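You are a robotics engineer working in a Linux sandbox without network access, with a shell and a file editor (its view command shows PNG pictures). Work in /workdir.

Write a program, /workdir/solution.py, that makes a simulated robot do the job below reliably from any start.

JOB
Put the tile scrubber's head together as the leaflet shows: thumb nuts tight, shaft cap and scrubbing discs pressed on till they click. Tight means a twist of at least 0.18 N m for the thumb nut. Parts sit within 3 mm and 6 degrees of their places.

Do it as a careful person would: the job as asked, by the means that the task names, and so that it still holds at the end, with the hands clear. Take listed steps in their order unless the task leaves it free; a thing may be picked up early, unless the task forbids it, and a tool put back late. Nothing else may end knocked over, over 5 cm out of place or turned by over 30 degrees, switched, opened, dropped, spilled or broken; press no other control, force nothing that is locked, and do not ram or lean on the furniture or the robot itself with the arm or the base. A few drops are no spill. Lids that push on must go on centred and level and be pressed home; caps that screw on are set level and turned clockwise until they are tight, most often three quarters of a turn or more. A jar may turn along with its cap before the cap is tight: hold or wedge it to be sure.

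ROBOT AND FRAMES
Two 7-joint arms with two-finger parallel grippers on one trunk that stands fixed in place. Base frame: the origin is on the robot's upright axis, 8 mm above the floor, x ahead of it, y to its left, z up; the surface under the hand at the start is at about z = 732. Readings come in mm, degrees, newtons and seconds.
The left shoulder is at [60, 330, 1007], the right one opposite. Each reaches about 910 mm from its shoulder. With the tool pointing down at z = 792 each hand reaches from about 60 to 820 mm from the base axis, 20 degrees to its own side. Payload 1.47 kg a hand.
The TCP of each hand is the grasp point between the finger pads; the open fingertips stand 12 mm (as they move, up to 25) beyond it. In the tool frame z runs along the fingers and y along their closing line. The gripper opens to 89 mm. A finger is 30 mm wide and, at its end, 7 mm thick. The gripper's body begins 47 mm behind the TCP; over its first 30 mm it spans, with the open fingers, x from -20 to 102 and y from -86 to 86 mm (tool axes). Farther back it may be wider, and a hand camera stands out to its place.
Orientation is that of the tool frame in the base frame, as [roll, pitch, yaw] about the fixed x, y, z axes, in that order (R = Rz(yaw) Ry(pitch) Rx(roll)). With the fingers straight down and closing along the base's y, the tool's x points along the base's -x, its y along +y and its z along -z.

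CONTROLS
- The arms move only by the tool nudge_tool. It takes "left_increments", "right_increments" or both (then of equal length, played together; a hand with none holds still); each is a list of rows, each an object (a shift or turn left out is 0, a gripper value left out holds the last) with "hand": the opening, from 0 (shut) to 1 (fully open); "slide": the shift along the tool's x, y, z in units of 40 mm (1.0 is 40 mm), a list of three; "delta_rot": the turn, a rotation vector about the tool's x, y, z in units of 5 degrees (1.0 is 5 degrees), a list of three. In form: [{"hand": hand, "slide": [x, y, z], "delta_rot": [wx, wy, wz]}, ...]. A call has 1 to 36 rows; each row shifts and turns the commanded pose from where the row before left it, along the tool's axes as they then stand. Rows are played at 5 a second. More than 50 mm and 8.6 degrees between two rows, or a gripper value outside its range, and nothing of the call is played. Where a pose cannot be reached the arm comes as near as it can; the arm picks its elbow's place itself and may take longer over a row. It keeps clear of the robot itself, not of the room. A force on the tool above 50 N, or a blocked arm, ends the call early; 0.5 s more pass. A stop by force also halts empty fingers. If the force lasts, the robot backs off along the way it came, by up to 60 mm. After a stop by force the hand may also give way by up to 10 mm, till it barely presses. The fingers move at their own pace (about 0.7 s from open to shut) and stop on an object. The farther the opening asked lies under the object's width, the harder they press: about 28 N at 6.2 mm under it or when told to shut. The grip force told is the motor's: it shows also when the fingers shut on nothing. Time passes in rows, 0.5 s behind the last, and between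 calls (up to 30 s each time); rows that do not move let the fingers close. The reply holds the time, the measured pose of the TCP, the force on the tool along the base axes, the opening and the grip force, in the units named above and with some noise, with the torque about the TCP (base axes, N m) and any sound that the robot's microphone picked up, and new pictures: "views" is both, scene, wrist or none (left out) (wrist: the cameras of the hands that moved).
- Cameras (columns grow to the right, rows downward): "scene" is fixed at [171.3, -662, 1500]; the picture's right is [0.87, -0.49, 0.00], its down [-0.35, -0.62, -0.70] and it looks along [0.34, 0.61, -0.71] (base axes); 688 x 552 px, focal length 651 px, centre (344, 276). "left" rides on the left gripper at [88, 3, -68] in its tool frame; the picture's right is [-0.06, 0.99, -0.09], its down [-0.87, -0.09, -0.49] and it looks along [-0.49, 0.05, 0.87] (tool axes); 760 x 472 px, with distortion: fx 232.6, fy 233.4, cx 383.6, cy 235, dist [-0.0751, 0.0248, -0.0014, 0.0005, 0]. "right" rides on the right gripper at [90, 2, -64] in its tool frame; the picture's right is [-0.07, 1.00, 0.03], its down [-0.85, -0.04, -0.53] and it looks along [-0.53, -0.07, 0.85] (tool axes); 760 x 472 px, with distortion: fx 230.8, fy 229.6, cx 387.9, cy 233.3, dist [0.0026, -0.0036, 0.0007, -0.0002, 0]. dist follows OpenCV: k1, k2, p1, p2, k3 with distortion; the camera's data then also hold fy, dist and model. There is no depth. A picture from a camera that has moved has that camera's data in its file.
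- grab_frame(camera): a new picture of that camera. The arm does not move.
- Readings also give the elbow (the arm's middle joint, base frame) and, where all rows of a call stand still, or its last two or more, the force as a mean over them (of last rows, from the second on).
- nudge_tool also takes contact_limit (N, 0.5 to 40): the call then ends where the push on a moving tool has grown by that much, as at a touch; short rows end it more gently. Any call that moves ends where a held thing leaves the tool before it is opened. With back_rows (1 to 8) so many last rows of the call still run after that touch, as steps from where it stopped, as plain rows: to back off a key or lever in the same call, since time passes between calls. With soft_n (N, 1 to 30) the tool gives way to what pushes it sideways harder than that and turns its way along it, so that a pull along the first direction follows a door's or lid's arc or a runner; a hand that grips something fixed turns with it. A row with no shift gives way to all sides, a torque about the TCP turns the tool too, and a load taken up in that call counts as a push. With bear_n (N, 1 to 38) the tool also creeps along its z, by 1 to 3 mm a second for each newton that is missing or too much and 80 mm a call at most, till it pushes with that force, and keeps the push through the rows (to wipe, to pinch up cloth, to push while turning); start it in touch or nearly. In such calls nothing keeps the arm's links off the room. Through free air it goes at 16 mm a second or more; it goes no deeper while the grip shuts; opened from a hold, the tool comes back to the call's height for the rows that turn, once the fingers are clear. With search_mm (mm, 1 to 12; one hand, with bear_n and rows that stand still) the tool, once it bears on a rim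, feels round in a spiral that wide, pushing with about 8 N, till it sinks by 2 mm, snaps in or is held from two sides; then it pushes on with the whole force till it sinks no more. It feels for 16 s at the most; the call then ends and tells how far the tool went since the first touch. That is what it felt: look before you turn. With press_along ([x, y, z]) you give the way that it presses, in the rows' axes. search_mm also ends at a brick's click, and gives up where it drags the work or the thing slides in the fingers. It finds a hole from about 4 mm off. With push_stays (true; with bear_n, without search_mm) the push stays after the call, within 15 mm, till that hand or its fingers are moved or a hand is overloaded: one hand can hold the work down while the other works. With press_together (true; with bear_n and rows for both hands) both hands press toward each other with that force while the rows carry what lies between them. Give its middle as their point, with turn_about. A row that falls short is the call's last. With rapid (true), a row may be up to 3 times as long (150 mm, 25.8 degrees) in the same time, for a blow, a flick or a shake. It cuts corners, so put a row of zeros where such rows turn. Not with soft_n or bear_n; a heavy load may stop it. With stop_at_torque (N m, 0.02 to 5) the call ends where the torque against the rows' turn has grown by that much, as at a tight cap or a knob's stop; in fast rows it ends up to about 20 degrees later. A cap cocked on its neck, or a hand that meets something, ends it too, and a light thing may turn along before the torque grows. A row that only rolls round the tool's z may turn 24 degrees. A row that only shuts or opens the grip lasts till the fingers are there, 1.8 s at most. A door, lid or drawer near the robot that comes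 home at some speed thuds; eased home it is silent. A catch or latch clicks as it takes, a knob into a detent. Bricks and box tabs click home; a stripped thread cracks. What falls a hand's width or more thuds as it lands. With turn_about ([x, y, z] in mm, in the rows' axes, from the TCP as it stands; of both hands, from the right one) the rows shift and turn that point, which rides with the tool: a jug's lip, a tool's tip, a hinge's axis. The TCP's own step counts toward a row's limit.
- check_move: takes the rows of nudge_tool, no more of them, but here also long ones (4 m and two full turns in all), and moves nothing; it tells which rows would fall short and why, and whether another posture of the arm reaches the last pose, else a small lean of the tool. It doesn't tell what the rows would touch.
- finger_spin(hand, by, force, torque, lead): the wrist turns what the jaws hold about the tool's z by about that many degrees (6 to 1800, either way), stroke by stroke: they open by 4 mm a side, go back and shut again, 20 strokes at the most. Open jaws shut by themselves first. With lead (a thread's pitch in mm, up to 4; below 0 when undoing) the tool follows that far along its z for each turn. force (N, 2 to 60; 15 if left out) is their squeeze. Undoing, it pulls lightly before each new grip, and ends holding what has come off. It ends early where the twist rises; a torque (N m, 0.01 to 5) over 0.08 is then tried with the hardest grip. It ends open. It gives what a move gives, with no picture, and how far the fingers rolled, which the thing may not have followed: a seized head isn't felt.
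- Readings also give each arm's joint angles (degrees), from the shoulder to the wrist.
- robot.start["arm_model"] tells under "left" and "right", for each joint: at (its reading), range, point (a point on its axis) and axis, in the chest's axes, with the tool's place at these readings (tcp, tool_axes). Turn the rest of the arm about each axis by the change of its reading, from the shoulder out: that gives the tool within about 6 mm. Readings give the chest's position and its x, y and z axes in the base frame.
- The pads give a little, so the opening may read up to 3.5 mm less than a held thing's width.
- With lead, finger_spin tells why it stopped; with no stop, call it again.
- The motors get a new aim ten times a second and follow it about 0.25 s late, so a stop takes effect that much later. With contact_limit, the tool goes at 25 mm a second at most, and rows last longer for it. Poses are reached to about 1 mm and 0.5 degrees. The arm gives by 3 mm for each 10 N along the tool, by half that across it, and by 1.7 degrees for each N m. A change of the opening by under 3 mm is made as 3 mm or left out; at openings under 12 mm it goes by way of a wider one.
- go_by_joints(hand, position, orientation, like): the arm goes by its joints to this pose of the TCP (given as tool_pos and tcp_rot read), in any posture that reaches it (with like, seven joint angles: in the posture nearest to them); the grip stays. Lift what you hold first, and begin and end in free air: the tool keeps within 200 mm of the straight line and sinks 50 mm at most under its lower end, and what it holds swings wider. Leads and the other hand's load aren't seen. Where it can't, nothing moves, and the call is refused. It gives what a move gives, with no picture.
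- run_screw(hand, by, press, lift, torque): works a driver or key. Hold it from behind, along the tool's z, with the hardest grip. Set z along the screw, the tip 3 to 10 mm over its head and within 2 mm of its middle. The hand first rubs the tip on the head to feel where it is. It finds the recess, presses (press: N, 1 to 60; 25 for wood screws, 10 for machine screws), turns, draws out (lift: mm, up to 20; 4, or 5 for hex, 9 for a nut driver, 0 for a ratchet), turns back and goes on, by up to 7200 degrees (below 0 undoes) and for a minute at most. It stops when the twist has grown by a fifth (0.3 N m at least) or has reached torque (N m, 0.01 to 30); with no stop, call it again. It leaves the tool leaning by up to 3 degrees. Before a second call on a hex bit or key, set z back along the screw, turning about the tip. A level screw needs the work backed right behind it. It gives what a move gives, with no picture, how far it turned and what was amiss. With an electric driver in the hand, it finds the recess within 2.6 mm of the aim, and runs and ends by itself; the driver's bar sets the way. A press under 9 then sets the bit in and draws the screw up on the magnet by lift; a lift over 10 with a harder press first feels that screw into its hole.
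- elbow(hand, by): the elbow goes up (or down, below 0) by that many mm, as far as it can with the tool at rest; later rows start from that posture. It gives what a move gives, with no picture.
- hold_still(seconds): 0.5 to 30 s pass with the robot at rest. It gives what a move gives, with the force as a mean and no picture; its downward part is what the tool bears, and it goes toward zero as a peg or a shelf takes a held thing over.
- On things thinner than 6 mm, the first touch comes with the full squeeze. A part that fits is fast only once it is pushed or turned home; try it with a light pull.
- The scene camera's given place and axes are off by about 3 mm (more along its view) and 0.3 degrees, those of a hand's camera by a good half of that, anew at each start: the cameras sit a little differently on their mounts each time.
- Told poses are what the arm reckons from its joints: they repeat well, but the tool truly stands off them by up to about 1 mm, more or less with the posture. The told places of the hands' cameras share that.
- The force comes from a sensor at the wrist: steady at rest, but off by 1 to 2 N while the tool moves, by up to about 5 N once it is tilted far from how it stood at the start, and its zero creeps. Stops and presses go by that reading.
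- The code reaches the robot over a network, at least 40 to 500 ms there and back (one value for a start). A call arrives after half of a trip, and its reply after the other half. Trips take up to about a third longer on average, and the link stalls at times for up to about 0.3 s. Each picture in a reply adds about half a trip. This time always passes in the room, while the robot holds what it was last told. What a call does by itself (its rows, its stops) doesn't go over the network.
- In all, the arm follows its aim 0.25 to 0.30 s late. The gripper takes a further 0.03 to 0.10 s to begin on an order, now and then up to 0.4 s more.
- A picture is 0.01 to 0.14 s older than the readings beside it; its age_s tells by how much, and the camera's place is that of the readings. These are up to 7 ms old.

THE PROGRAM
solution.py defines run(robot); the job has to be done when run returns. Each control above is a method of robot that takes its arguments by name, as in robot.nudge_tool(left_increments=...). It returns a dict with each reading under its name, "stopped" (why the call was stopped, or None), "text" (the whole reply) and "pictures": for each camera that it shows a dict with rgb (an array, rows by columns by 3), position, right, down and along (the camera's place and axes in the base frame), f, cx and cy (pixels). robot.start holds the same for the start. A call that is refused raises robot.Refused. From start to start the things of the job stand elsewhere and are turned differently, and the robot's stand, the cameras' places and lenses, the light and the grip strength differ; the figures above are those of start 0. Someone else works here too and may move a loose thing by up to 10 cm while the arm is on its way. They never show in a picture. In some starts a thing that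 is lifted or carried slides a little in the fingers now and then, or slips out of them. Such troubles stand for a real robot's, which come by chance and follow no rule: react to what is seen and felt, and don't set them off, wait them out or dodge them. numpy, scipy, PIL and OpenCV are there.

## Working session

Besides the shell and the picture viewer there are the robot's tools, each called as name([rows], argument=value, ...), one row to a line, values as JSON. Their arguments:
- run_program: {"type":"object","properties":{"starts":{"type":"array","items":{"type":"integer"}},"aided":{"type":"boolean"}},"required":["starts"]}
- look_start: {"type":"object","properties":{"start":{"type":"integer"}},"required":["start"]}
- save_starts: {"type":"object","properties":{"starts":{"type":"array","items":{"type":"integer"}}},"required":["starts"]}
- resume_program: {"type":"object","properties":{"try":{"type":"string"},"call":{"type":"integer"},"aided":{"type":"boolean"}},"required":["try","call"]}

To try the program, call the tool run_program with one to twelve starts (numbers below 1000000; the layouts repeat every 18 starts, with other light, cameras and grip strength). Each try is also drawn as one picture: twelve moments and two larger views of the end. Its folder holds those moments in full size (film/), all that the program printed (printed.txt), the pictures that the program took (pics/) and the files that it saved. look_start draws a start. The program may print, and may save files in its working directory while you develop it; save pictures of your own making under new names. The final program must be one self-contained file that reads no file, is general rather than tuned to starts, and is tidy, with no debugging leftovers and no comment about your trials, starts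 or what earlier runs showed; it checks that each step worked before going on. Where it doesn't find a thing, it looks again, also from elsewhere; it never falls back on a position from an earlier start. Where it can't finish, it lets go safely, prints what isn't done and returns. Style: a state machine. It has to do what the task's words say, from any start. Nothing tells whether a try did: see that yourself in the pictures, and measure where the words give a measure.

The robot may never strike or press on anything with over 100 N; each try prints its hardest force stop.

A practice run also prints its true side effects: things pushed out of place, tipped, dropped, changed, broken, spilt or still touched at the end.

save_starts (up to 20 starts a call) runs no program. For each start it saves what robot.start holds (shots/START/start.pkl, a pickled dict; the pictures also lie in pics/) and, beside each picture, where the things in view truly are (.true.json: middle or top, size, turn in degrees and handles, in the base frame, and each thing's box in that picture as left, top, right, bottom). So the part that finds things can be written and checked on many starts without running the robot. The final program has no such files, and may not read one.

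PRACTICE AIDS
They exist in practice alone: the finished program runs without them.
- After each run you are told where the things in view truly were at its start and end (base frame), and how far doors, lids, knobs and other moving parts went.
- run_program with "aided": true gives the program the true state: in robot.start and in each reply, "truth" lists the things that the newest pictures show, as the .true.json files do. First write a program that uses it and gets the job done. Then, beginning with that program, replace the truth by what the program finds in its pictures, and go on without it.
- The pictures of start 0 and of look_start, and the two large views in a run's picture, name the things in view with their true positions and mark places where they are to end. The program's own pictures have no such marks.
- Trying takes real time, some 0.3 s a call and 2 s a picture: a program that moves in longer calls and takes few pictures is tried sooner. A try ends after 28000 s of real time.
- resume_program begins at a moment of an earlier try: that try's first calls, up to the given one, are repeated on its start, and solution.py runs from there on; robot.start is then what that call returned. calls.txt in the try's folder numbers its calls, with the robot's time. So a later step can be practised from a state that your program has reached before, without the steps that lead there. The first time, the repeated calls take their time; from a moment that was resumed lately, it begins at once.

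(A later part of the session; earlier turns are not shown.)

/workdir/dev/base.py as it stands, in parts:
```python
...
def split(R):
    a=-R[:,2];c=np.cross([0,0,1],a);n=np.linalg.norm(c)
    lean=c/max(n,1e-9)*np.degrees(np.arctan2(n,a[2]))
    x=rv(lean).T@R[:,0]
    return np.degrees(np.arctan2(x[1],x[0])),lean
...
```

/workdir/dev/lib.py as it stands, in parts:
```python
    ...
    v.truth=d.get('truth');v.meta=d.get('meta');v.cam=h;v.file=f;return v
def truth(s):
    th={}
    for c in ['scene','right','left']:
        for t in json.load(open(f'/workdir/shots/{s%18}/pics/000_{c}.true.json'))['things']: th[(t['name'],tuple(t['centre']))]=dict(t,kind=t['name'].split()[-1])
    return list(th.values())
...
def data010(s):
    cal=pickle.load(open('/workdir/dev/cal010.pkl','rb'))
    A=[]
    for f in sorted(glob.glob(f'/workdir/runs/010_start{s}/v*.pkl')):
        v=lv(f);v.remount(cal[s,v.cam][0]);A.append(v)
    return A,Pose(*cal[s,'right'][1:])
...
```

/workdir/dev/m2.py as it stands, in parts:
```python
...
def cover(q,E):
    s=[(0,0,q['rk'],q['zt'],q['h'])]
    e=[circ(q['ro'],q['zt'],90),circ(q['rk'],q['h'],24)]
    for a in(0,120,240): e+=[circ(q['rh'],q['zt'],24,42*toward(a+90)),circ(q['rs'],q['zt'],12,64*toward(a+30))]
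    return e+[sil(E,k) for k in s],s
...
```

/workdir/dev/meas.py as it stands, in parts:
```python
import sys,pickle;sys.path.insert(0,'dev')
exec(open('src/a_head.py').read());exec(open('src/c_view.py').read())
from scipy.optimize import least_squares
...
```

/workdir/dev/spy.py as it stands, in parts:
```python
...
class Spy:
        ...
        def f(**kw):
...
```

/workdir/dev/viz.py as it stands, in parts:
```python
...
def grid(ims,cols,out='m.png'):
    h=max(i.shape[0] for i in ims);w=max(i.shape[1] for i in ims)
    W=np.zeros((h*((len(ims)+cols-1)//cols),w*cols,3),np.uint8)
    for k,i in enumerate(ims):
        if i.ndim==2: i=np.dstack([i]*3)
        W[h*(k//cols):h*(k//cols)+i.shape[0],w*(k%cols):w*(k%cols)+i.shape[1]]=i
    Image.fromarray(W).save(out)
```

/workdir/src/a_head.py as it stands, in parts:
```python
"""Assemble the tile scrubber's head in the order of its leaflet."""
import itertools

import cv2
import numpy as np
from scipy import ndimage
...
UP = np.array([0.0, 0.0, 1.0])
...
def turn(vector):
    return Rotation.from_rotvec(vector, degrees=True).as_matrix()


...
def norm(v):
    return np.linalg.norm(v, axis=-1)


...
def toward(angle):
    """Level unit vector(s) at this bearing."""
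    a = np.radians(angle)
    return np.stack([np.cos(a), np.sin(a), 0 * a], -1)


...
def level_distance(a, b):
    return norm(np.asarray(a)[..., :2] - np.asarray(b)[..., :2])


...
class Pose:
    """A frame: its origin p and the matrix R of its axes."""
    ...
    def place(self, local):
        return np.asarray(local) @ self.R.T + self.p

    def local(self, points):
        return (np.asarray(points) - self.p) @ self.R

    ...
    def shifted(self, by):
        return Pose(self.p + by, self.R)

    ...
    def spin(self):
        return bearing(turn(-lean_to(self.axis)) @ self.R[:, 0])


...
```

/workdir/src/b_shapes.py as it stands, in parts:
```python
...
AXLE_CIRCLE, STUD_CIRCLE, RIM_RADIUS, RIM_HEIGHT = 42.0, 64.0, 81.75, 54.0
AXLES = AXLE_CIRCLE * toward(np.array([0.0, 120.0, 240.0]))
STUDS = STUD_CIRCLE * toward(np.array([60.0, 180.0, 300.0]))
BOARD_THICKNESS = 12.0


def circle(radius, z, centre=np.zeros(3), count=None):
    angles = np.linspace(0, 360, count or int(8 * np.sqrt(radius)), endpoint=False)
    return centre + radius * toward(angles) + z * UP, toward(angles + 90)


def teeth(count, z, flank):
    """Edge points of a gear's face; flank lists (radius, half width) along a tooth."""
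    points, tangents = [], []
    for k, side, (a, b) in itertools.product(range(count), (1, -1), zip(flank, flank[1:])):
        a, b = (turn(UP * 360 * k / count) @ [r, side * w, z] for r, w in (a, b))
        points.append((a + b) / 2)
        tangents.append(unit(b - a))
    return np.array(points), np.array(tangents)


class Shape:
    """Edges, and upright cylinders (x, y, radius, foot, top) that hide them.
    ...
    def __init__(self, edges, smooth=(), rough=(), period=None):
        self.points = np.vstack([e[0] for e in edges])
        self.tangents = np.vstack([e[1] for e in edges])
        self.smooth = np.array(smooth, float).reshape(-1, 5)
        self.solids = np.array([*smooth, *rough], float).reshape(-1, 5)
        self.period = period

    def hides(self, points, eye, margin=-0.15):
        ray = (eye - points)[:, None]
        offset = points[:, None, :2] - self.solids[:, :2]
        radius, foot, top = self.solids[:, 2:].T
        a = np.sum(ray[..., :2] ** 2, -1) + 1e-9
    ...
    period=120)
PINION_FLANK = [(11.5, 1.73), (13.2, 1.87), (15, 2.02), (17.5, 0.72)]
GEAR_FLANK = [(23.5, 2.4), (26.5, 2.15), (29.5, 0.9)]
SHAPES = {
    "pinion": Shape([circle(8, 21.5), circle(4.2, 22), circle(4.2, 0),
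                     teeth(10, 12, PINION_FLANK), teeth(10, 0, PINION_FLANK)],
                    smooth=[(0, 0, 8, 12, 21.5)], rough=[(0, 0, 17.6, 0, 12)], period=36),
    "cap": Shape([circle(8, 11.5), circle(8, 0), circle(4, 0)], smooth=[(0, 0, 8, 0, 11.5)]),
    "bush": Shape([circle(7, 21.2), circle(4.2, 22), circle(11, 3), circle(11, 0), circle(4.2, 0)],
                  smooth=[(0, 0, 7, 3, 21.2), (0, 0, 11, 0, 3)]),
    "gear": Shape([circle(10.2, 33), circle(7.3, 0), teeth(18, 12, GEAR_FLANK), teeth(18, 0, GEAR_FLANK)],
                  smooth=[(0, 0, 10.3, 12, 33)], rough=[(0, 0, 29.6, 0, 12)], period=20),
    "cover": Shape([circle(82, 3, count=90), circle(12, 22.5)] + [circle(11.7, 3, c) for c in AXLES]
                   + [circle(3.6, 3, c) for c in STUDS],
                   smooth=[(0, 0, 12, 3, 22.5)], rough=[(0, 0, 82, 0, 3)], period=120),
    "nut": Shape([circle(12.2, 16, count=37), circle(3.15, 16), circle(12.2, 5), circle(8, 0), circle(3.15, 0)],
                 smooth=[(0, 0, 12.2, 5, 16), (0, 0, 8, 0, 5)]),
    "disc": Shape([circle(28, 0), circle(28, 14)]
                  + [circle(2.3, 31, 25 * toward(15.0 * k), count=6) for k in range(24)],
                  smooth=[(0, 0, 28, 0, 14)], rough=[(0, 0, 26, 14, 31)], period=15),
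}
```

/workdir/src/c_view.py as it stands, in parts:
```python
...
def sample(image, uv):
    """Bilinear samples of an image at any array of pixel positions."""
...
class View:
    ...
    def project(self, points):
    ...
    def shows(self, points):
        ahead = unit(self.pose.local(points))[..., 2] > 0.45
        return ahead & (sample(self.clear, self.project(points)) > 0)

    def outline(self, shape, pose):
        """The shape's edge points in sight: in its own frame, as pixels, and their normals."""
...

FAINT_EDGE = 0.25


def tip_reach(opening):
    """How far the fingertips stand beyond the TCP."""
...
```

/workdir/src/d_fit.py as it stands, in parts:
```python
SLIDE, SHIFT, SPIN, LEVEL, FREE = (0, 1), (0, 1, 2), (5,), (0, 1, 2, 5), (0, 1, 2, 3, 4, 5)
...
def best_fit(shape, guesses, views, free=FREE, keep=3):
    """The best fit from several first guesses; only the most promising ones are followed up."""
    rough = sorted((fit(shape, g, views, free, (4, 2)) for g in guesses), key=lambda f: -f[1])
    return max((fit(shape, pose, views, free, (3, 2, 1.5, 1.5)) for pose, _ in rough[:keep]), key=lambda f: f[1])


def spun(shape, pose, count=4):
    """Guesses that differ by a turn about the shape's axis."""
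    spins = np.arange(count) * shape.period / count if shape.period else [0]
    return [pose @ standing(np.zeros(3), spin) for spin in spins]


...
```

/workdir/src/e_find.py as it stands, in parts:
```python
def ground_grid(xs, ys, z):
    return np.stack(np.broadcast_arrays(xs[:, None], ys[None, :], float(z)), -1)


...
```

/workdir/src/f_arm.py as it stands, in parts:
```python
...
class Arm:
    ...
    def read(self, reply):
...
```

View /workdir/m.png

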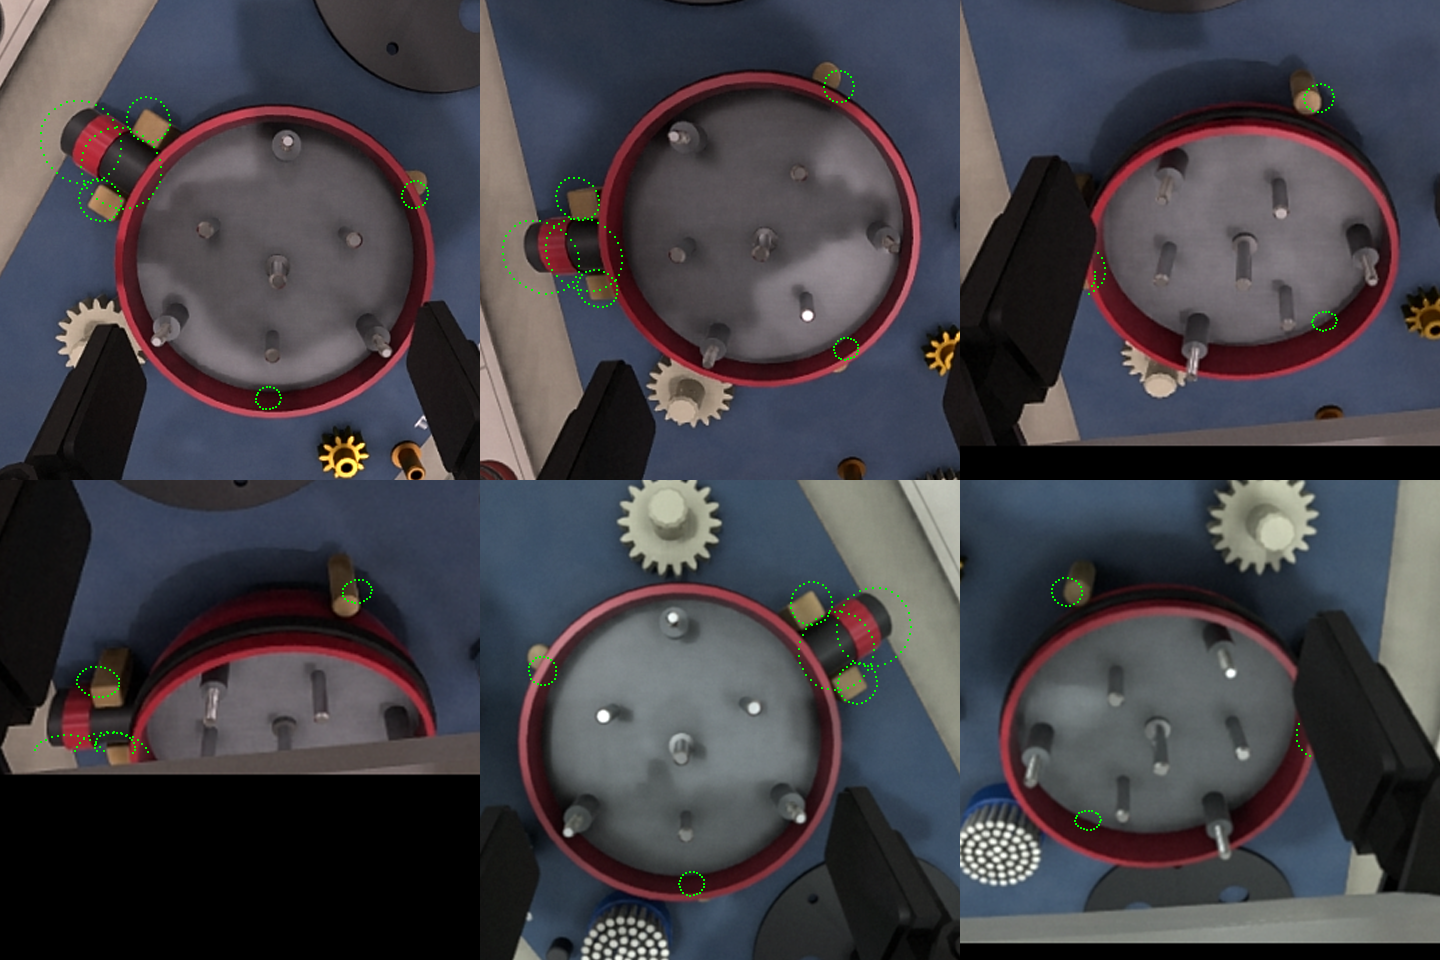

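```bash
cd /workdir && python3 - <<'E'
s=open('src/b_shapes.py').read()
i=s.index('PINION_FLANK =')
s=s[:i]+'''PINION_FLANK = [(11.5, 1.73), (13.2, 1.87), (15, 2.02), (17.5, 0.72)]
GEAR_FLANK = [(23.5, 2.4), (26.5, 2.15), (29.5, 0.9)]


@dataclass(eq=False)
class Kind:
    """A kind of part. Heights on the housing count from the board, those on the part from its underside."""
    name: str
    colour: str
    places: np.ndarray
    seat: float         # height of its underside when it is home
    pin_top: float      # height at which it meets what it goes onto
    width: float        # where it is gripped
    tip_height: float   # how far down the fingertips reach on it
    shape: Shape


PINION = Kind("pinion", "brass", CENTRE, seat=37, pin_top=67, width=16, tip_height=13.5, shape=Shape(
    [circle(8, 21.5), circle(4.2, 22), circle(4.2, 0), teeth(10, 12, PINION_FLANK), teeth(10, 0, PINION_FLANK)],
    smooth=[(0, 0, 8, 12, 21.5)], rough=[(0, 0, 17.6, 0, 12)], period=36))
CAP = Kind("shaft cap", "black", CENTRE, seat=59, pin_top=67, width=16, tip_height=2, shape=Shape(
    [circle(8, 11.5), circle(8, 0), circle(4, 0)], smooth=[(0, 0, 8, 0, 11.5)]))
BUSH = Kind("bush", "brass", AXLES, seat=34, pin_top=60, width=14, tip_height=8, shape=Shape(
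    [circle(7, 21.2), circle(4.2, 22), circle(11, 3), circle(11, 0), circle(4.2, 0)],
    smooth=[(0, 0, 7, 3, 21.2), (0, 0, 11, 0, 3)]))
GEAR = Kind("gear", "pale", AXLES, seat=37, pin_top=56, width=20.6, tip_height=19, shape=Shape(
    [circle(10.2, 33), circle(7.3, 0), teeth(18, 12, GEAR_FLANK), teeth(18, 0, GEAR_FLANK)],
    smooth=[(0, 0, 10.3, 12, 33)], rough=[(0, 0, 29.6, 0, 12)], period=20))
COVER = Kind("cover", "black", CENTRE, seat=54, pin_top=71, width=24.5, tip_height=6, shape=Shape(
    [circle(82, 3, count=90), circle(12, 22.5)] + [circle(11.7, 3, c) for c in AXLES]
    + [circle(3.6, 3, c) for c in STUDS], smooth=[(0, 0, 12, 3, 22.5)], rough=[(0, 0, 82, 0, 3)], period=120))
NUT = Kind("thumb nut", "pale", STUDS, seat=57, pin_top=71, width=25, tip_height=5, shape=Shape(
    [circle(12.2, 16, count=37), circle(3.15, 16), circle(12.2, 5), circle(8, 0), circle(3.15, 0)],
    smooth=[(0, 0, 12.2, 5, 16), (0, 0, 8, 0, 5)]))
DISC = Kind("scrubbing disc", "pale", AXLES, seat=60, pin_top=71, width=55.6, tip_height=3, shape=Shape(
    [circle(27.75, 0), circle(27.75, 13.5)] + [circle(2.3, 31, 25 * toward(15.0 * k), count=5) for k in range(24)],
    smooth=[(0, 0, 27.75, 0, 13.5)], rough=[(0, 0, 26, 13.5, 31)], period=15))
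LEAFLET_ORDER = (PINION, CAP, BUSH, GEAR, COVER, NUT, DISC)


@dataclass(eq=False)
class Part:
    kind: Kind
    pose: Pose
    score: float = 1.0

    @property
    def middle(self):
        return self.pose.place(self.kind.shape.middle)

    @property
    def hull(self):
        return self.pose.place(self.kind.shape.hull)
'''
s=s.replace('''        self.period = period

    def hides''','''        self.period = period
        self.hull = np.vstack([self.points[:1]] + [rims(solid) for solid in self.solids])
        self.radius, self.height = norm(self.hull[:, :2]).max(), self.hull[:, 2].max()
        self.middle = UP * self.height / 2

    def hides''')
s=s.replace('''def teeth(''','''def rims(solid):
    """Points round the foot and the top of an upright cylinder (x, y, radius, foot, top)."""
    x, y, radius, foot, top = solid
    return np.vstack([circle(radius, z, np.array([x, y, 0.0]))[0] for z in (foot, top)])


def teeth(''')
s=s.replace("AXLES = AXLE_CIRCLE","CENTRE = np.zeros((1, 3))\nAXLES = AXLE_CIRCLE").replace("BOARD_THICKNESS = 12.0\n","")
open('src/b_shapes.py','w').write(s)
s=open('src/a_head.py').read()
s=s.replace("import itertools\n","import itertools\nfrom dataclasses import dataclass\nfrom functools import cached_property\n")
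open('src/a_head.py','w').write(s)
s=open('src/c_view.py').read()
s=s.replace('''

FAINT_EDGE = 0.25
''','''
    @cached_property
    def grain(self):
        """Per pixel the direction of its edge, as a vector at twice the angle, and that edge's weight."""
        dx, dy = (cv2.Sobel(self.tones, cv2.CV_32F, k, 1 - k, scale=1 / 8) for k in (1, 0))
        terms = np.stack([dx * dx - dy * dy, 2 * dx * dy, dx * dx + dy * dy], -1).sum(2)
        return terms / (terms[..., 2:] + np.float32(2 * FAINT_EDGE ** 2))

    def agreement(self, shape, pose, shifts):
        """How well the edges run along the shape's outline, for each shift of its pose."""
        points, _, normals = self.outline(shape, pose)
        if len(points) < 12:
            return np.zeros(len(shifts))
        few = slice(None, None, 1 + len(points) // 80)
        x, y = normals[few].T
        grain = sample(self.grain, self.project(pose.place(points[few]) + shifts[:, None]))
        return np.mean(grain[..., 0] * (x * x - y * y) + grain[..., 1] * 2 * x * y, 1)

    def footprint(self, hulls):
        """Mask of the pixels that these sets of points cover."""
        mask = np.zeros_like(self.clear)
        for hull in hulls:
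            if self.shows(hull).any():
                cv2.fillConvexPoly(mask, cv2.convexHull(self.project(hull).round().astype(np.int32)), 1)
        return mask

    def worth(self, points):
        """How well this picture shows these places: the nearer the better."""
        return self.shows(points) * (200 / norm(points - self.pose.p)) ** 4


FAINT_EDGE = 0.25
''')
open('src/c_view.py','w').write(s)
E
cat > src/e_scene.py <<'E'


# ---------------------------------------------------------------------------------------------
# The bench: the housing in its stops, the board under it and the parts round it
# ---------------------------------------------------------------------------------------------

BOARD_MIDDLE, BOARD_HALF_SIZE, BOARD_THICKNESS = np.array([-15.5, 0.0]), np.array([159.5, 390.5]), 12.0
SEARCH_MARGIN = 70.0
FIXTURE = [(0, 0, 87, 0, 54), (0, 0, 68, 0, 71), (97, 0, 19, 0, 38), (120, 0, 20, 0, 38)] + [
    (x, side * y, radius, 0, 25) for x, y, radius in ((102, 24, 12), (-41, 84, 8)) for side in (1, -1)]
GOOD_FIT = 0.45


def attitudes(shape, tilts, spin):
    """Ways in which a shape may lie, with bearings counted from spin."""
    for tilt in tilts:
        count = max(1, 4 * int(np.ceil(5 * np.sin(np.radians(tilt)) - 0.01)))
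        for angle in spin + np.arange(count) * 360 / count:
            yield from spun(shape, Pose(np.zeros(3), turn(tilt * toward(angle))), 3)


def best_views(views, p, count=3):
    worth = [float(view.worth(p)) for view in views]
    return [views[k] for k in np.argsort(worth)[::-1][:count] if worth[k] > 0.12]


def colour_of(part, views):
    """Warmth of the part's colour, and its brightness against the picture's."""
    values = []
    for view in views:
        tones = view.tones[(view.footprint([part.pose.place(0.8 * part.kind.shape.hull)]) & view.clear) > 0]
        if len(tones):
            red, green, blue = np.percentile(tones, 70, axis=0)
            values.append((red / blue, green / np.median(view.tones[::8, ::8, 1])))
    return np.mean(values, 0) if values else np.zeros(2)


class Bench:
    def __init__(self, housing):
        self.housing = housing
        self.loose, self.fitted = [], []

    def beyond_board(self, points):
        """Level distance from the board, below zero on it."""
        return np.max(np.abs(self.housing.local(points)[..., :2] - BOARD_MIDDLE) - BOARD_HALF_SIZE, -1)

    def ground(self, points):
        return self.housing.p[2] - BOARD_THICKNESS * (self.beyond_board(points) > 0)

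    def cells(self, step, margin):
        half = BOARD_HALF_SIZE + margin
        xs, ys = (np.arange(a, b, step) for a, b in zip(BOARD_MIDDLE - half, BOARD_MIDDLE + half))
        return self.housing.place(ground_grid(xs, ys, 0))

    def missing(self, kind):
        return len(kind.places) - sum(part.kind is kind for part in self.loose + self.fitted)

    def unexplained(self, views, size):
        """Places where edges of all directions crowd that belong to no known thing, the strongest first."""
        known = [self.housing.place(rims(solid)) for solid in FIXTURE] + [p.hull for p in self.loose + self.fitted]
        cells = self.cells(2.0, SEARCH_MARGIN) + UP * min(size, 16)
        total, weight = 0.0, 0.05
        for view in views:
            free = view.clear > cv2.dilate(view.footprint(known), np.ones((7, 7), np.uint8))
            grain = sample(cv2.blur(view.grain * free[..., None], (3, 3)), view.project(cells))
            grain = cv2.GaussianBlur(grain, (0, 0), size / 2)
            worth = view.worth(cells)
            total, weight = total + worth * (grain[..., 2] - norm(grain[..., :2])), weight + worth
        crowd = total / weight
        peaks = (crowd == ndimage.maximum_filter(crowd, 7)) & (crowd > 0.06)
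        return cells[peaks][np.argsort(-crowd[peaks])], np.sort(crowd[peaks])[::-1], crowd

    def identify(self, kind, near, views, tilts):
        """The best fit of this kind lying on the ground near this place, tilted by about one of tilts."""
        shape, views = kind.shape, best_views(views, near)
        steps = np.arange(-1, 1.01, 1 / 36) * 54 if kind is COVER else np.arange(-12, 12.1, 1.5)
        offsets = ground_grid(steps, steps, 0).reshape(-1, 3)
        offsets = offsets[norm(offsets) <= steps[-1]]
        found = []
        for attitude in attitudes(shape, tilts, self.housing.spin):
            pose = attitude.shifted(near - attitude.place(shape.middle))
            hull = pose.place(shape.hull[::2]) + offsets[:, None]
            shifts = offsets + np.max(self.ground(hull) - hull[..., 2], 1)[:, None] * UP
            scores = sum(view.agreement(shape, pose, shifts) for view in views[:2]) + np.zeros(len(shifts))
            found.append((scores.max(), pose.shifted(shifts[np.argmax(scores)])))
        guesses = [pose for _, pose in sorted(found, key=lambda f: -f[0])[:8]]
        if kind is COVER:
            guesses = spun(shape, guesses[0], 24)
        part = Part(kind, *best_fit(shape, guesses, views, FREE if max(tilts) else (0, 1, 5), keep=2))
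        part.coarse = max(f[0] for f in found) / max(1, len(views[:2])); part.colour = colour_of(part, views)
        return part
E
sed -i 's/^def truth(s):/KINDS={k.name.split()[-1]:k for k in LEAFLET_ORDER};SHAPES={n:k.shape for n,k in KINDS.items()}\ndef truth(s):/' dev/lib.py
cat > dev/t2.py <<'E'
exec(open('dev/lib.py').read())
ims=[]
for s in (8,17):
    A,H=data010(s);V=[v for v in A if v.meta['tag']=='survey']
    B=Bench(H)
    for size in (7,18):
        t=time.time();P,q,m=B.unexplained(V,size);print(time.time()-t,len(P))
        ims.append(cv2.resize(np.clip(m[::-1,::-1]*600,0,255).astype(np.uint8),None,fx=1.6,fy=1.6))
        T=[t for t in truth(s) if t['kind'] in SHAPES]
        o=[]
        for p,w in zip(P,q):
            t=min(T,key=lambda t:level_distance(t['centre'],p));d=level_distance(t['centre'],p)
            o.append(f"{t['kind']}{d:.0f}:{w:.2f}" if d<25 or (d<60 and t['kind']=='cover') else f'-:{w:.2f}')
        print(*o)
viz.grid(ims,2)
E
python3 dev/t2.py
```

```text
0.4656045436859131 98
disc11:0.84 disc9:0.83 disc12:0.82 disc16:0.82 disc16:0.75 pinion5:0.68 gear24:0.60 gear23:0.60 gear24:0.57 bush1:0.57 gear23:0.57 gear25:0.54 -:0.54 -:0.52 bush3:0.52 -:0.51 nut11:0.50 -:0.48 -:0.48 bush2:0.47 -:0.47 gear24:0.46 gear5:0.43 gear3:0.43 nut7:0.41 cap10:0.41 -:0.39 cover9:0.33 cover41:0.31 cover44:0.31 cover44:0.28 -:0.27 -:0.26 -:0.25 -:0.25 nut4:0.24 -:0.23 -:0.23 -:0.22 -:0.21 -:0.20 -:0.20 -:0.20 -:0.19 -:0.19 -:0.19 -:0.19 -:0.18 -:0.18 cap20:0.17 -:0.17 -:0.16 -:0.16 -:0.15 -:0.14 -:0.14 -:0.14 -:0.14 -:0.14 -:0.13 -:0.13 -:0.13 -:0.11 -:0.11 -:0.11 -:0.11 -:0.11 -:0.10 -:0.10 -:0.10 -:0.10 -:0.09 -:0.09 -:0.09 -:0.09 -:0.09 -:0.09 -:0.09 -:0.08 -:0.08 -:0.08 -:0.08 -:0.08 -:0.08 -:0.08 -:0.07 -:0.07 -:0.07 -:0.07 -:0.07 -:0.07 -:0.07 -:0.06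 -:0.06 -:0.06 -:0.06 -:0.06 -:0.06
0.21771788597106934 40
disc5:0.68 disc3:0.68 disc6:0.62 disc12:0.60 gear15:0.47 gear5:0.44 gear9:0.43 pinion4:0.36 nut12:0.24 cap10:0.24 bush9:0.23 bush4:0.22 cover5:0.22 bush3:0.22 nut13:0.22 bush2:0.21 -:0.18 -:0.16 -:0.16 -:0.16 -:0.16 -:0.15 -:0.15 -:0.14 nut9:0.14 -:0.13 -:0.12 -:0.12 -:0.12 -:0.10 -:0.10 -:0.09 -:0.08 -:0.07 -:0.07 -:0.07 -:0.07 -:0.07 -:0.06 -:0.06
0.4121365547180176 220
disc5:0.84 disc3:0.79 disc19:0.77 disc23:0.76 disc3:0.74 disc25:0.72 bush2:0.65 pinion6:0.65 bush4:0.63 nut7:0.60 bush2:0.58 nut11:0.58 -:0.55 -:0.55 gear24:0.54 gear23:0.49 gear25:0.49 -:0.48 -:0.47 -:0.47 gear23:0.46 cap9:0.46 gear25:0.43 nut4:0.43 gear2:0.36 cover7:0.32 gear5:0.31 -:0.28 cover42:0.27 -:0.26 -:0.26 -:0.26 -:0.26 -:0.26 cover46:0.25 -:0.25 -:0.25 -:0.25 -:0.25 cover43:0.25 -:0.24 -:0.24 -:0.24 -:0.24 -:0.24 -:0.24 -:0.24 -:0.23 -:0.23 -:0.23 -:0.23 -:0.23 -:0.22 -:0.22 -:0.22 -:0.22 -:0.22 -:0.21 -:0.21 -:0.21 -:0.21 -:0.21 -:0.21 -:0.21 -:0.20 -:0.19 -:0.19 -:0.19 -:0.18 -:0.18 -:0.18 -:0.17 -:0.17 -:0.17 -:0.16 -:0.14 -:0.14 -:0.14 -:0.14 -:0.14 -:0.13 -:0.13 -:0.13 -:0.13 -:0.13 -:0.13 -:0.13 -:0.12 -:0.12 -:0.12 -:0.12 -:0.12 -:0.12 -:0.12 -:0.12 -:0.12 -:0.12 -:0.12 -:0.12 -:0.12 -:0.12 -:0.12 -:0.12 -:0.12 -:0.11 -:0.11 -:0.11 -:0.11 -:0.11 -:0.11 -:0.11 -:0.11 -:0.11 -:0.11 -:0.11 -:0.11 -:0.11 -:0.11 -:0.11 -:0.11 -:0.11 -:0.11 -:0.11 -:0.11 -:0.10 -:0.10 -:0.10 -:0.10 -:0.10 -:0.10 -:0.10 -:0.10 -:0.10 -:0.10 -:0.10 -:0.09 -:0.09 -:0.09 -:0.09 -:0.09 -:0.09 -:0.09 -:0.09 -:0.09 -:0.09 -:0.09 -:0.09 -:0.09 -:0.09 -:0.09 -:0.09 -:0.09 -:0.09 -:0.09 -:0.09 -:0.09 -:0.09 -:0.09 -:0.09 -:0.09 -:0.09 -:0.09 -:0.09 -:0.09 -:0.08 -:0.08 -:0.08 -:0.08 -:0.08 -:0.08 -:0.08 -:0.08 -:0.08 -:0.08 -:0.08 -:0.08 -:0.08 -:0.08 -:0.08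 -:0.08 -:0.08 -:0.08 -:0.08 -:0.08 -:0.08 -:0.08 -:0.08 -:0.08 -:0.08 -:0.08 -:0.08 -:0.08 -:0.08 -:0.08 -:0.08 -:0.08 -:0.08 -:0.08 -:0.08 -:0.08 -:0.08 -:0.07 -:0.07 -:0.07 -:0.07 -:0.07 -:0.07 -:0.07 -:0.07 -:0.07 -:0.07 -:0.07 -:0.07 -:0.06 -:0.06 -:0.06 -:0.06 -:0.06 -:0.06 -:0.06
0.21710610389709473 53
disc1:0.69 disc2:0.67 disc5:0.61 gear9:0.44 gear2:0.40 pinion8:0.38 gear14:0.36 bush7:0.30 nut9:0.30 bush2:0.29 nut12:0.28 nut5:0.27 -:0.25 -:0.24 -:0.23 -:0.23 -:0.23 -:0.23 -:0.23 -:0.22 -:0.22 -:0.22 cover11:0.22 -:0.20 -:0.19 -:0.19 -:0.19 cover31:0.19 -:0.19 -:0.18 -:0.18 cover28:0.18 -:0.18 -:0.15 -:0.15 -:0.14 -:0.12 -:0.11 -:0.11 -:0.10 -:0.10 -:0.09 -:0.09 -:0.09 -:0.09 -:0.09 -:0.09 -:0.08 -:0.08 -:0.08 -:0.08 -:0.06 -:0.06
```

View /workdir/m.png

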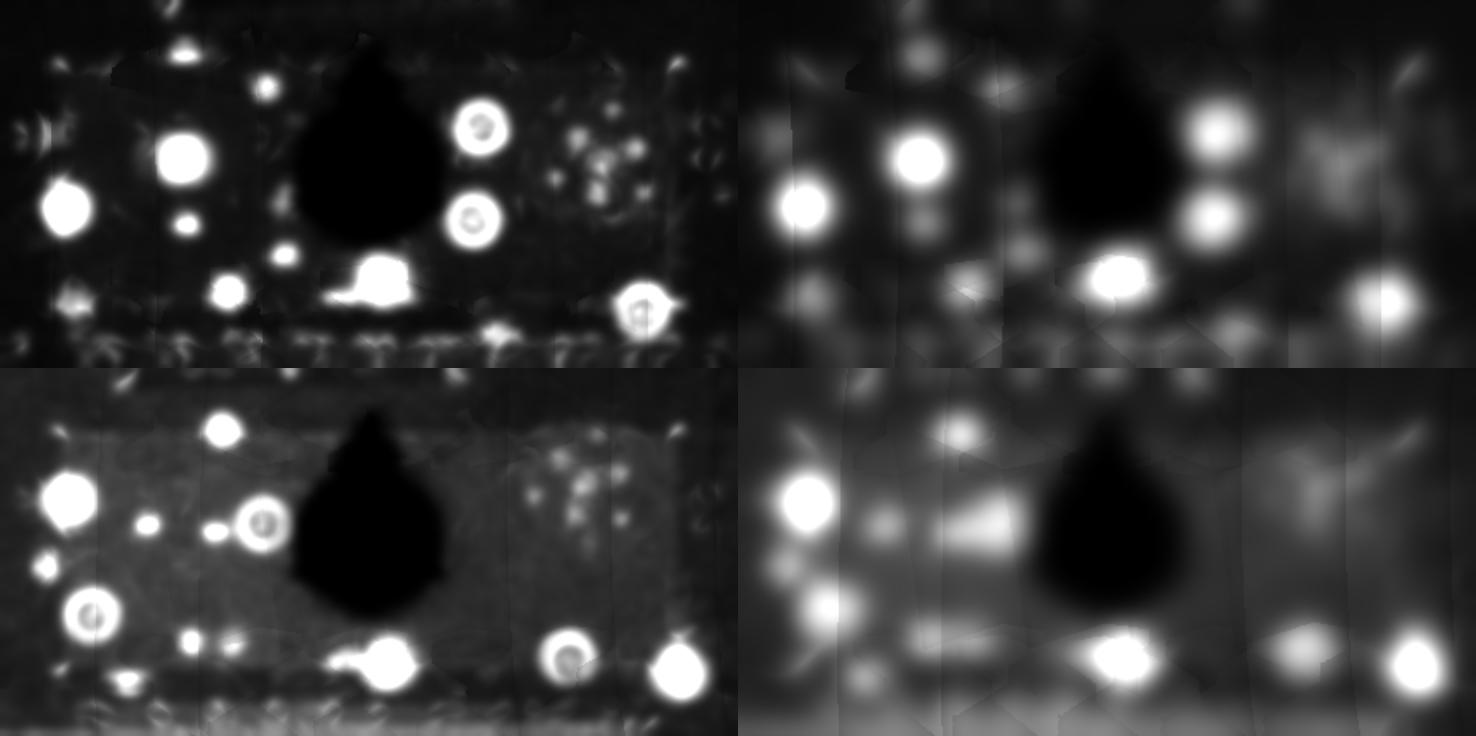

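```bash
cd /workdir && python3 - <<'E'
s=open('src/c_view.py').read()
s=s.replace("return terms / (terms[..., 2:] + np.float32(2 * FAINT_EDGE ** 2))","return terms / (terms[..., 2:] + np.float32(FAINT_EDGE ** 2 + 15 * np.median(terms[::4, ::4, 2])))")
open('src/c_view.py','w').write(s)
s=open('src/e_scene.py').read()
s=s.replace('''        cells = self.cells(2.0, SEARCH_MARGIN) + UP * min(size, 16)
''','''        cells = self.cells(2.0, SEARCH_MARGIN)
        cells[..., 2] = ndimage.gaussian_filter(self.ground(cells), 8) + min(size, 16)
''')
s=s.replace('''            grain = sample(cv2.blur(view.grain * free[..., None], (3, 3)), view.project(cells))
''','''            grain = sample(cv2.blur(np.dstack([view.grain, free]) * free[..., None], (3, 3)), view.project(cells))
''')
s=s.replace("total, weight = total + worth * (grain[..., 2] - norm(grain[..., :2])), weight + worth","total += worth * (grain[..., 2] - norm(grain[..., :2]))\n            weight += worth * (grain[..., 3] + 0.1)")
s=s.replace("(crowd > 0.06)","(crowd > 0.08)")
s=s.replace("steps = np.arange(-1, 1.01, 1 / 36) * 54 if kind is COVER else np.arange(-12, 12.1, 1.5)","steps = np.arange(-9 - shape.radius / 2, 9 + shape.radius / 2, 1.5)")
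open('src/e_scene.py','w').write(s)
E
cat > dev/t2.py <<'E'
exec(open('dev/lib.py').read())
ANY=(0,15,25,38,52,66,80,90,104,160,180)
for s in [int(a) for a in sys.argv[1:]]:
    A,H=data010(s);V=[v for v in A if v.meta['tag']=='survey']
    B=Bench(H);T=[t for t in truth(s) if t['kind'] in SHAPES];print('start',s)
    for kinds,size in (((COVER,DISC,GEAR),20),((PINION,BUSH,NUT,CAP),7)):
      for tilts in ((0,),ANY):
        want=[k for k in kinds if B.missing(k)]
        if not want: continue
        t0=time.time();P=B.unexplained(V,size)[0][:sum(map(B.missing,LEAFLET_ORDER))+(5 if size<10 else 2)]
        if size>10 and len(tilts)>1: P=P[:sum(map(B.missing,want))+1]
        F=sorted([B.identify(k,p,V,tilts) for p in P for k in want],key=lambda p:-p.score)
        good=[];bad=[];used=[]
        for f in F:
            t=min(T,key=lambda t:level_distance(t['centre'],f.middle));d=norm(t['centre']-f.middle)
            ok=d<5 and KINDS[t['kind']] is f.kind and abs(t['tilt']-f.pose.tilt)<12
            txt=f"{f.kind.name.split()[-1]}{t['tilt'] or '' if ok else ''}:{f.score:.2f}/{f.coarse:.2f}({f.colour[0]:.1f},{f.colour[1]:.1f})"
            if ok and t not in used: used.append(t);B.loose.append(f);good.append(txt)
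            elif not ok and level_distance(t['centre'],f.middle)>15 or (not ok and t not in used): bad.append(txt+f"@{t['kind']}{t['tilt']}" if d<30 else txt)
        print(f' {time.time()-t0:.0f}s',*good,' BAD',*bad[:4])
E
(OMP_NUM_THREADS=1 python3 dev/t2.py 1 5 6 8 9 12 > /tmp/a.txt & OMP_NUM_THREADS=1 python3 dev/t2.py 13 14 15 16 17 26 > /tmp/b.txt; wait); cat /tmp/a.txt /tmp/b.txt
```

```text
start 1
start 13Traceback (most recent call last):
  File "/workdir/dev/t2.py", line 12, in <module>
    F=sorted([B.identify(k,p,V,tilts) for p in P for k in want],key=lambda p:-p.score)
              ~~~~~~~~~~^^^^^^^^^^^^^
  File "/workdir/src/e_scene.py", line 77, in identify
    shape, views = kind.shape, best_views(views, near)
                               ~~~~~~~~~~^^^^^^^^^^^^^
  File "/workdir/src/e_scene.py", line 23, in best_views
    worth = [float(view.worth(p)) for view in views]
                   ~~~~~~~~~~^^^
  File "/workdir/src/c_view.py", line 118, in worth
    return self.shows(points) * (200 / norm(points - self.pose.p)) ** 4
           ~~~~~~~~~~^^^^^^^^
  File "/workdir/src/c_view.py", line 62, in shows
    return ahead & (sample(self.clear, self.project(points)) > 0)
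                    ~~~~~~^^^^^^^^^^^^^^^^^^^^^^^^^^^^^^^^^^
  File "/workdir/src/c_view.py", line 13, in sample
    return values.reshape(-1, *image.shape[2:])[:count].reshape(*uv.shape[:-1], *image.shape[2:])
           ~~~~~~~~~~~~~~~~~~~~~~~~~~~~~~~~~~~~~~~~~~~~~~~~~~~~^^^^^^^^^^^^^^^^^^^^^^^^^^^^^^^^^^
TypeError: reshape() takes exactly 1 argument (0 given)
Traceback (most recent call last):
  File "/workdir/dev/t2.py", line 12, in <module>
    F=sorted([B.identify(k,p,V,tilts) for p in P for k in want],key=lambda p:-p.score)
              ~~~~~~~~~~^^^^^^^^^^^^^
  File "/workdir/src/e_scene.py", line 77, in identify
    shape, views = kind.shape, best_views(views, near)
                               ~~~~~~~~~~^^^^^^^^^^^^^
  File "/workdir/src/e_scene.py", line 23, in best_views
    worth = [float(view.worth(p)) for view in views]
                   ~~~~~~~~~~^^^
  File "/workdir/src/c_view.py", line 118, in worth
    return self.shows(points) * (200 / norm(points - self.pose.p)) ** 4
           ~~~~~~~~~~^^^^^^^^
  File "/workdir/src/c_view.py", line 62, in shows
    return ahead & (sample(self.clear, self.project(points)) > 0)
                    ~~~~~~^^^^^^^^^^^^^^^^^^^^^^^^^^^^^^^^^^
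  File "/workdir/src/c_view.py", line 13, in sample
    return values.reshape(-1, *image.shape[2:])[:count].reshape(*uv.shape[:-1], *image.shape[2:])
           ~~~~~~~~~~~~~~~~~~~~~~~~~~~~~~~~~~~~~~~~~~~~~~~~~~~~^^^^^^^^^^^^^^^^^^^^^^^^^^^^^^^^^^
TypeError: reshape() takes exactly 1 argument (0 given)
```

```bash
cd /workdir && sed -i 's/\.reshape(\*uv.shape\[:-1\], \*image.shape\[2:\])/.reshape(uv.shape[:-1] + image.shape[2:])/' src/c_view.py
(OMP_NUM_THREADS=1 python3 dev/t2.py 1 5 6 8 9 12 > /tmp/a.txt & OMP_NUM_THREADS=1 python3 dev/t2.py 13 14 15 16 17 26 > /tmp/b.txt; wait); cat /tmp/a.txt /tmp/b.txt | sed 's/0\././g'
```

```text
start 1
 8s gear:.75/.52(1.0,1.4) disc:.73/.55(1.0,1.3) disc:.70/.48(1.0,1.2) disc:.69/.53(1.0,1.1) gear:.61/.50(1.1,1.2) cover:.61/.39(.9,.8)  BAD gear:.27/.20(1.1,1.4)@gear21 gear:.22/.12(.9,.8)@bush0 gear:.22/.18(1.1,1.4) gear:.22/.12(1.2,1.1)@pinion0
 9s gear21:.70/.44(1.1,1.4)  BAD gear:.42/.29(1.1,1.1)@pinion0
 1s bush:.63/.71(1.9,.9) nut:.63/.74(1.0,1.3) nut:.62/.75(1.0,1.3) nut:.61/.71(1.0,1.3) cap:.59/.44(1.0,.8) bush:.59/.76(1.8,1.1) pinion:.58/.44(1.9,1.0) bush:.50/.68(1.8,1.0)  BAD cap:.31/.12(1.0,1.3) pinion:.31/.15(1.0,1.2)@disc0 cap:.29/.14(1.0,1.4) nut:.27/.14(.9,1.2)
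start 5
 7s disc:.79/.65(1.0,1.1) gear:.79/.60(1.0,1.3) disc:.78/.71(1.0,1.2) gear:.73/.45(1.0,1.5) gear:.66/.40(1.0,1.3) cover:.58/.23(.9,.8) disc:.56/.43(1.0,1.1)  BAD gear:.29/.17(.9,1.0)@disc0 gear:.27/.19(.9,.9)@disc0 gear:.27/.16(.9,1.1)@disc0 cover:.22/.09(.8,.9)@disc0
 1s nut:.78/.88(1.0,1.5) bush:.75/.76(1.6,.9) nut:.72/.73(1.0,1.1) cap:.72/.62(.9,.9) pinion:.62/.47(1.7,1.2) bush:.60/.62(1.5,1.0)  BAD bush:.38/.33(1.5,.9)@bush35 cap:.37/.27(1.0,1.1)@nut66 nut:.33/.18(1.2,.9)@pinion0 cap:.31/.23(1.6,.9)@bush35
 7s bush35:.61/.46(1.5,.9) nut66:.54/.35(1.0,1.1)  BAD nut:.64/.35(1.0,1.3)@pinion0 nut:.50/.34(.7,.9) nut:.46/.36(.7,.8) bush:.44/.32(.9,1.1)@pinion0
start 6
 8s disc:.82/.67(1.1,1.2) gear:.80/.67(1.1,1.3) disc:.78/.78(1.0,1.1) gear:.75/.73(1.1,1.2) cover:.72/.38(1.0,.8) gear:.68/.41(1.1,1.4)  BAD disc:.38/.28(1.1,1.2)@disc20 gear:.25/.16(1.1,1.1)@disc20 gear:.23/.16(1.0,1.1)@disc0 disc:.20/.17(1.1,1.2)@gear0
 9s disc20:.82/.52(1.0,1.2)  BAD disc:.18/.23(1.2,1.0)@pinion0
 1s nut:.79/.79(1.0,1.4) nut:.75/.79(1.0,1.6) cap:.75/.63(1.0,1.0) pinion:.74/.53(1.8,1.1) bush:.71/.78(1.5,1.1) nut:.71/.86(1.0,1.4) bush:.69/.70(1.7,.9) bush:.68/.75(1.6,.9)  BAD cap:.31/.21(1.0,1.2) cap:.31/.14(1.0,1.4) cap:.29/.09(1.0,1.3)@nut0 nut:.27/.21(1.1,.8)@pinion0
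start 8
 9s gear:.79/.66(1.1,1.3) gear:.79/.39(1.1,1.2) gear:.74/.39(1.1,1.4) disc:.73/.66(1.0,1.2) cover:.72/.28(1.0,.8) disc:.72/.59(1.0,1.2) disc:.71/.74(1.0,1.2)  BAD gear:.27/.17(1.0,1.1)@disc0 gear:.26/.16(1.0,1.1)@disc0 gear:.21/.16(.9,1.0)@pinion0 gear:.19/.12(1.0,.9)
 1s pinion:.82/.70(1.9,1.1) bush:.72/.69(1.6,.9) bush:.72/.76(1.6,.9) nut:.70/.73(1.0,1.4) nut:.67/.85(1.0,1.4) bush:.63/.72(1.5,1.0)  BAD cap:.43/.32(1.0,1.3)@nut62 cap:.41/.53(1.0,.8)@cap90 nut:.36/.15(1.0,1.1)@disc0 pinion:.35/.14(1.0,1.2)@disc0
 7s cap90:.70/.59(1.0,.8) nut62:.48/.29(1.0,1.3)  BAD cap:.59/.39(1.1,1.0) cap:.56/.31(1.1,.9) cap:.54/.43(1.0,1.2) nut:.53/.33(1.1,1.0)
start 9
 9s gear:.77/.44(1.0,1.4) disc:.75/.45(1.0,1.0) disc:.71/.57(1.0,1.0) cover:.69/.51(1.0,.8) gear:.61/.43(1.1,1.3)  BAD gear:.31/.25(1.1,1.4)@gear24 disc:.30/.20(1.0,.8) gear:.30/.24(1.1,1.4)@gear24 disc:.29/.18(1.0,1.2)@disc20
 29s disc20:.74/.35(1.0,1.1) gear24:.72/.44(1.1,1.4)  BAD disc:.54/.37(1.1,1.4) gear:.38/.30(1.0,1.3)@disc20
 2s bush:.69/.76(1.6,1.0) nut:.69/.84(1.0,1.3) nut:.62/.82(1.0,1.1) nut:.61/.68(1.0,1.3) bush:.59/.75(1.5,1.0) pinion:.58/.35(1.7,1.0) cap:.56/.57(1.0,.9) bush:.55/.69(1.6,.8)  BAD cap:.30/.14(1.0,1.3) nut:.26/.14(.9,1.3) nut:.25/.10(.8,.8) cap:.24/.18(.8,.8)
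start 12
 8s gear:.79/.40(1.1,1.5) disc:.78/.48(1.0,1.1) gear:.77/.70(1.1,1.3) disc:.77/.64(1.0,1.2) disc:.73/.75(1.0,1.1) cover:.64/.27(1.0,.8)  BAD gear:.29/.14(1.0,1.1)@disc0 gear:.27/.16(.9,.9)@disc0 gear:.26/.21(1.0,1.0)@disc0 disc:.18/.08(1.0,.8)@cover0
 9s gear:.77/.53(1.1,1.4)  BAD gear:.33/.19(.9,1.0)@pinion0
 1s bush:.79/.79(1.7,1.1) nut:.75/.86(1.0,1.4) cap:.75/.63(1.0,.8) bush:.73/.69(1.9,.8) bush:.71/.72(2.0,.8) nut:.70/.44(1.0,1.6) pinion:.66/.38(1.6,1.0)  BAD cap:.38/.29(1.1,1.0)@nut57 cap:.32/.29(1.0,.5) cap:.29/.16(1.0,1.1)@nut0 pinion:.24/.16(.9,1.0)@nut0
 4s nut57:.58/.38(1.1,1.0)  BAD nut:.60/.49(1.0,.5) nut:.53/.34(1.0,1.2) nut:.46/.29(.8,.9) nut:.42/.18(1.0,1.0)
start 13
 8s disc:.78/.39(1.0,1.1) gear:.72/.62(1.0,1.2) cover:.69/.36(1.0,.8) gear:.67/.64(1.0,1.3) disc:.62/.37(1.0,1.1) gear:.61/.49(1.0,1.4)  BAD disc:.33/.26(1.0,1.1)@disc20 gear:.28/.15(1.0,1.2)@disc20 gear:.27/.18(.9,.8)@disc0 gear:.26/.14(1.0,1.2)@disc0
 9s disc20:.74/.40(1.0,1.1)  BAD disc:.53/.26(.8,.9)@pinion0
 1s nut:.72/.89(.9,1.2) nut:.70/.87(1.0,1.3) bush:.70/.75(1.5,.8) bush:.68/.77(1.5,.9) cap:.66/.58(.9,.7) pinion:.65/.51(1.4,1.1) bush:.64/.75(1.6,.8)  BAD nut:.31/.27(.9,1.0)@nut23 cap:.24/.24(.9,.9) cap:.24/.20(.9,1.0)@nut23 cap:.23/.17(.9,1.3)
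 4s nut23:.46/.27(.9,1.0)  BAD nut:.47/.30(.8,.9) nut:.46/.28(.9,1.3) nut:.43/.27(1.0,1.1) nut:.43/.34(.8,.9)
start 14
 8s gear:.73/.36(1.1,1.3) disc:.72/.51(1.0,1.2) disc:.71/.53(1.0,1.2) cover:.71/.20(1.0,.9) disc:.66/.49(1.0,1.2) gear:.64/.36(1.1,1.2)  BAD gear:.28/.11(1.0,1.1)@disc0 gear:.27/.18(1.1,1.3)@gear18 disc:.24/.14(.9,.9)@pinion0 gear:.23/.14(1.2,1.2)@pinion0
 9s gear18:.61/.23(1.1,1.3)  BAD gear:.33/.35(1.0,.9)@pinion0
 1s pinion:.76/.57(1.5,1.3) nut:.67/.82(1.0,1.4) bush:.65/.72(1.8,1.0) bush:.64/.72(1.9,.9) nut:.63/.84(1.0,1.4) nut:.62/.31(1.0,1.3)  BAD cap:.42/.38(1.8,.8)@bush104 pinion:.37/.16(1.0,1.2)@disc0 cap:.35/.32(1.9,.7)@bush104 cap:.34/.17(1.0,1.2)
 7s bush104:.56/.55(1.8,.8)  BAD cap:.65/.45(1.0,1.4) cap:.64/.44(1.0,1.3)@pinion0 cap:.62/.44(1.0,1.3) cap:.56/.38(1.0,1.3)
start 15
 8s gear:.81/.51(1.1,1.3) disc:.80/.56(1.0,1.2) disc:.78/.65(1.0,1.3) gear:.75/.70(1.1,1.4) disc:.75/.50(1.0,1.1) gear:.74/.49(1.0,1.5) cover:.61/.47(.9,.8)  BAD gear:.30/.17(.9,1.0)@disc0 gear:.21/.16(1.1,1.5)@pinion0 cover:.20/.13(1.0,1.1) gear:.18/.13(1.0,.9)@bush0
 1s cap:.79/.68(1.0,.9) nut:.77/.91(1.0,1.5) bush:.72/.76(1.6,1.0) bush:.72/.75(1.6,.7) nut:.71/.75(1.0,1.5) bush:.69/.74(1.6,.8) pinion:.67/.46(1.6,1.3)  BAD cap:.38/.31(1.0,1.2)@nut56 nut:.32/.17(1.0,1.3)@nut56 cap:.30/.19(1.0,1.4) pinion:.25/.14(.9,1.0)@nut0
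 4s nut56:.61/.41(1.0,1.2)  BAD nut:.60/.36(1.0,1.3)@pinion0 nut:.59/.41(.9,1.4) nut:.52/.33(.8,.8) nut:.51/.32(.8,.8)
start 16
 9s disc:.81/.54(1.0,1.1) gear:.80/.72(1.1,1.2) gear:.77/.71(1.0,1.1) disc:.75/.62(1.0,1.1) gear:.75/.71(1.0,1.3) cover:.67/.30(1.0,.8)  BAD disc:.32/.22(1.0,.9)@disc19 gear:.28/.15(1.0,1.0)@disc0 gear:.27/.15(1.0,1.0)@disc19 gear:.27/.17(.9,.9)@disc0
 10s disc19:.78/.39(1.0,.9)  BAD disc:.50/.29(1.0,.8)@pinion0
 2s pinion:.79/.48(1.8,1.0) nut:.77/.77(1.0,1.2) nut:.74/.76(1.0,1.0) bush:.72/.77(1.5,.9) nut:.71/.71(1.0,1.3) bush:.71/.77(1.5,1.0) cap:.63/.70(1.0,.7)  BAD cap:.32/.21(1.0,1.3) bush:.31/.19(1.0,1.3) bush:.31/.26(1.5,.7)@bush39 bush:.30/.30(1.5,.7)@bush39
 4s bush39:.63/.59(1.6,.7)  BAD bush:.42/.23(1.0,1.3) bush:.37/.21(1.0,1.2) bush:.37/.23(1.1,1.1) bush:.36/.22(1.0,1.3)
start 17
 8s disc:.78/.45(1.1,1.1) disc:.75/.52(1.1,1.2) gear:.73/.64(1.1,1.4) gear:.72/.52(1.1,1.4) gear:.72/.40(1.1,1.5) cover:.68/.36(1.0,.8) disc:.65/.45(1.1,1.2)  BAD gear:.23/.09(.9,1.0) gear:.22/.15(1.1,1.5) cover:.22/.08(1.1,1.2) cover:.21/.11(.9,.9)
 1s bush:.76/.73(1.9,1.0) bush:.75/.72(1.9,1.1) bush:.74/.74(1.9,1.1) nut:.68/.68(1.1,1.5) pinion:.63/.51(2.0,1.0) cap:.62/.48(1.0,.9)  BAD cap:.43/.27(1.1,1.4)@nut66 nut:.43/.23(1.1,1.2)@nut90 cap:.41/.25(1.1,1.0)@nut90 bush:.40/.24(1.1,1.0)@nut90
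 5s nut66:.64/.31(1.1,1.3)  BAD nut:.65/.50(1.1,1.6) nut:.53/.26(.9,.9) nut:.53/.31(.9,.9) nut:.51/.27(.9,.9)
start 26
 9s gear:.78/.47(1.0,1.5) gear:.75/.42(1.0,1.4) gear:.75/.60(1.0,1.2) disc:.73/.65(1.0,1.2) disc:.71/.76(1.0,1.2) disc:.70/.63(1.0,1.2) cover:.68/.30(.9,.8)  BAD gear:.27/.14(1.0,1.3)@disc0 gear:.24/.20(1.0,1.1)@disc0 gear:.21/.17(1.0,1.1)@disc0 gear:.20/.11(1.0,.9)@pinion0
 2s bush:.66/.77(1.7,.9) pinion:.66/.72(1.6,1.2) bush:.66/.74(1.7,.9) nut:.64/.70(1.0,1.3) bush:.61/.76(1.7,1.0) nut:.60/.80(1.0,1.4)  BAD cap:.41/.59(.9,.8)@cap90 cap:.35/.27(1.0,1.3)@nut62 cap:.30/.16(.9,1.2) nut:.28/.23(1.0,.8)@pinion0
 8s cap90:.67/.71(.9,.8) nut62:.50/.31(1.0,1.3)  BAD cap:.59/.42(1.0,1.3) cap:.59/.46(1.0,1.2) nut:.55/.43(.9,1.2) cap:.54/.50(.9,1.3)
```

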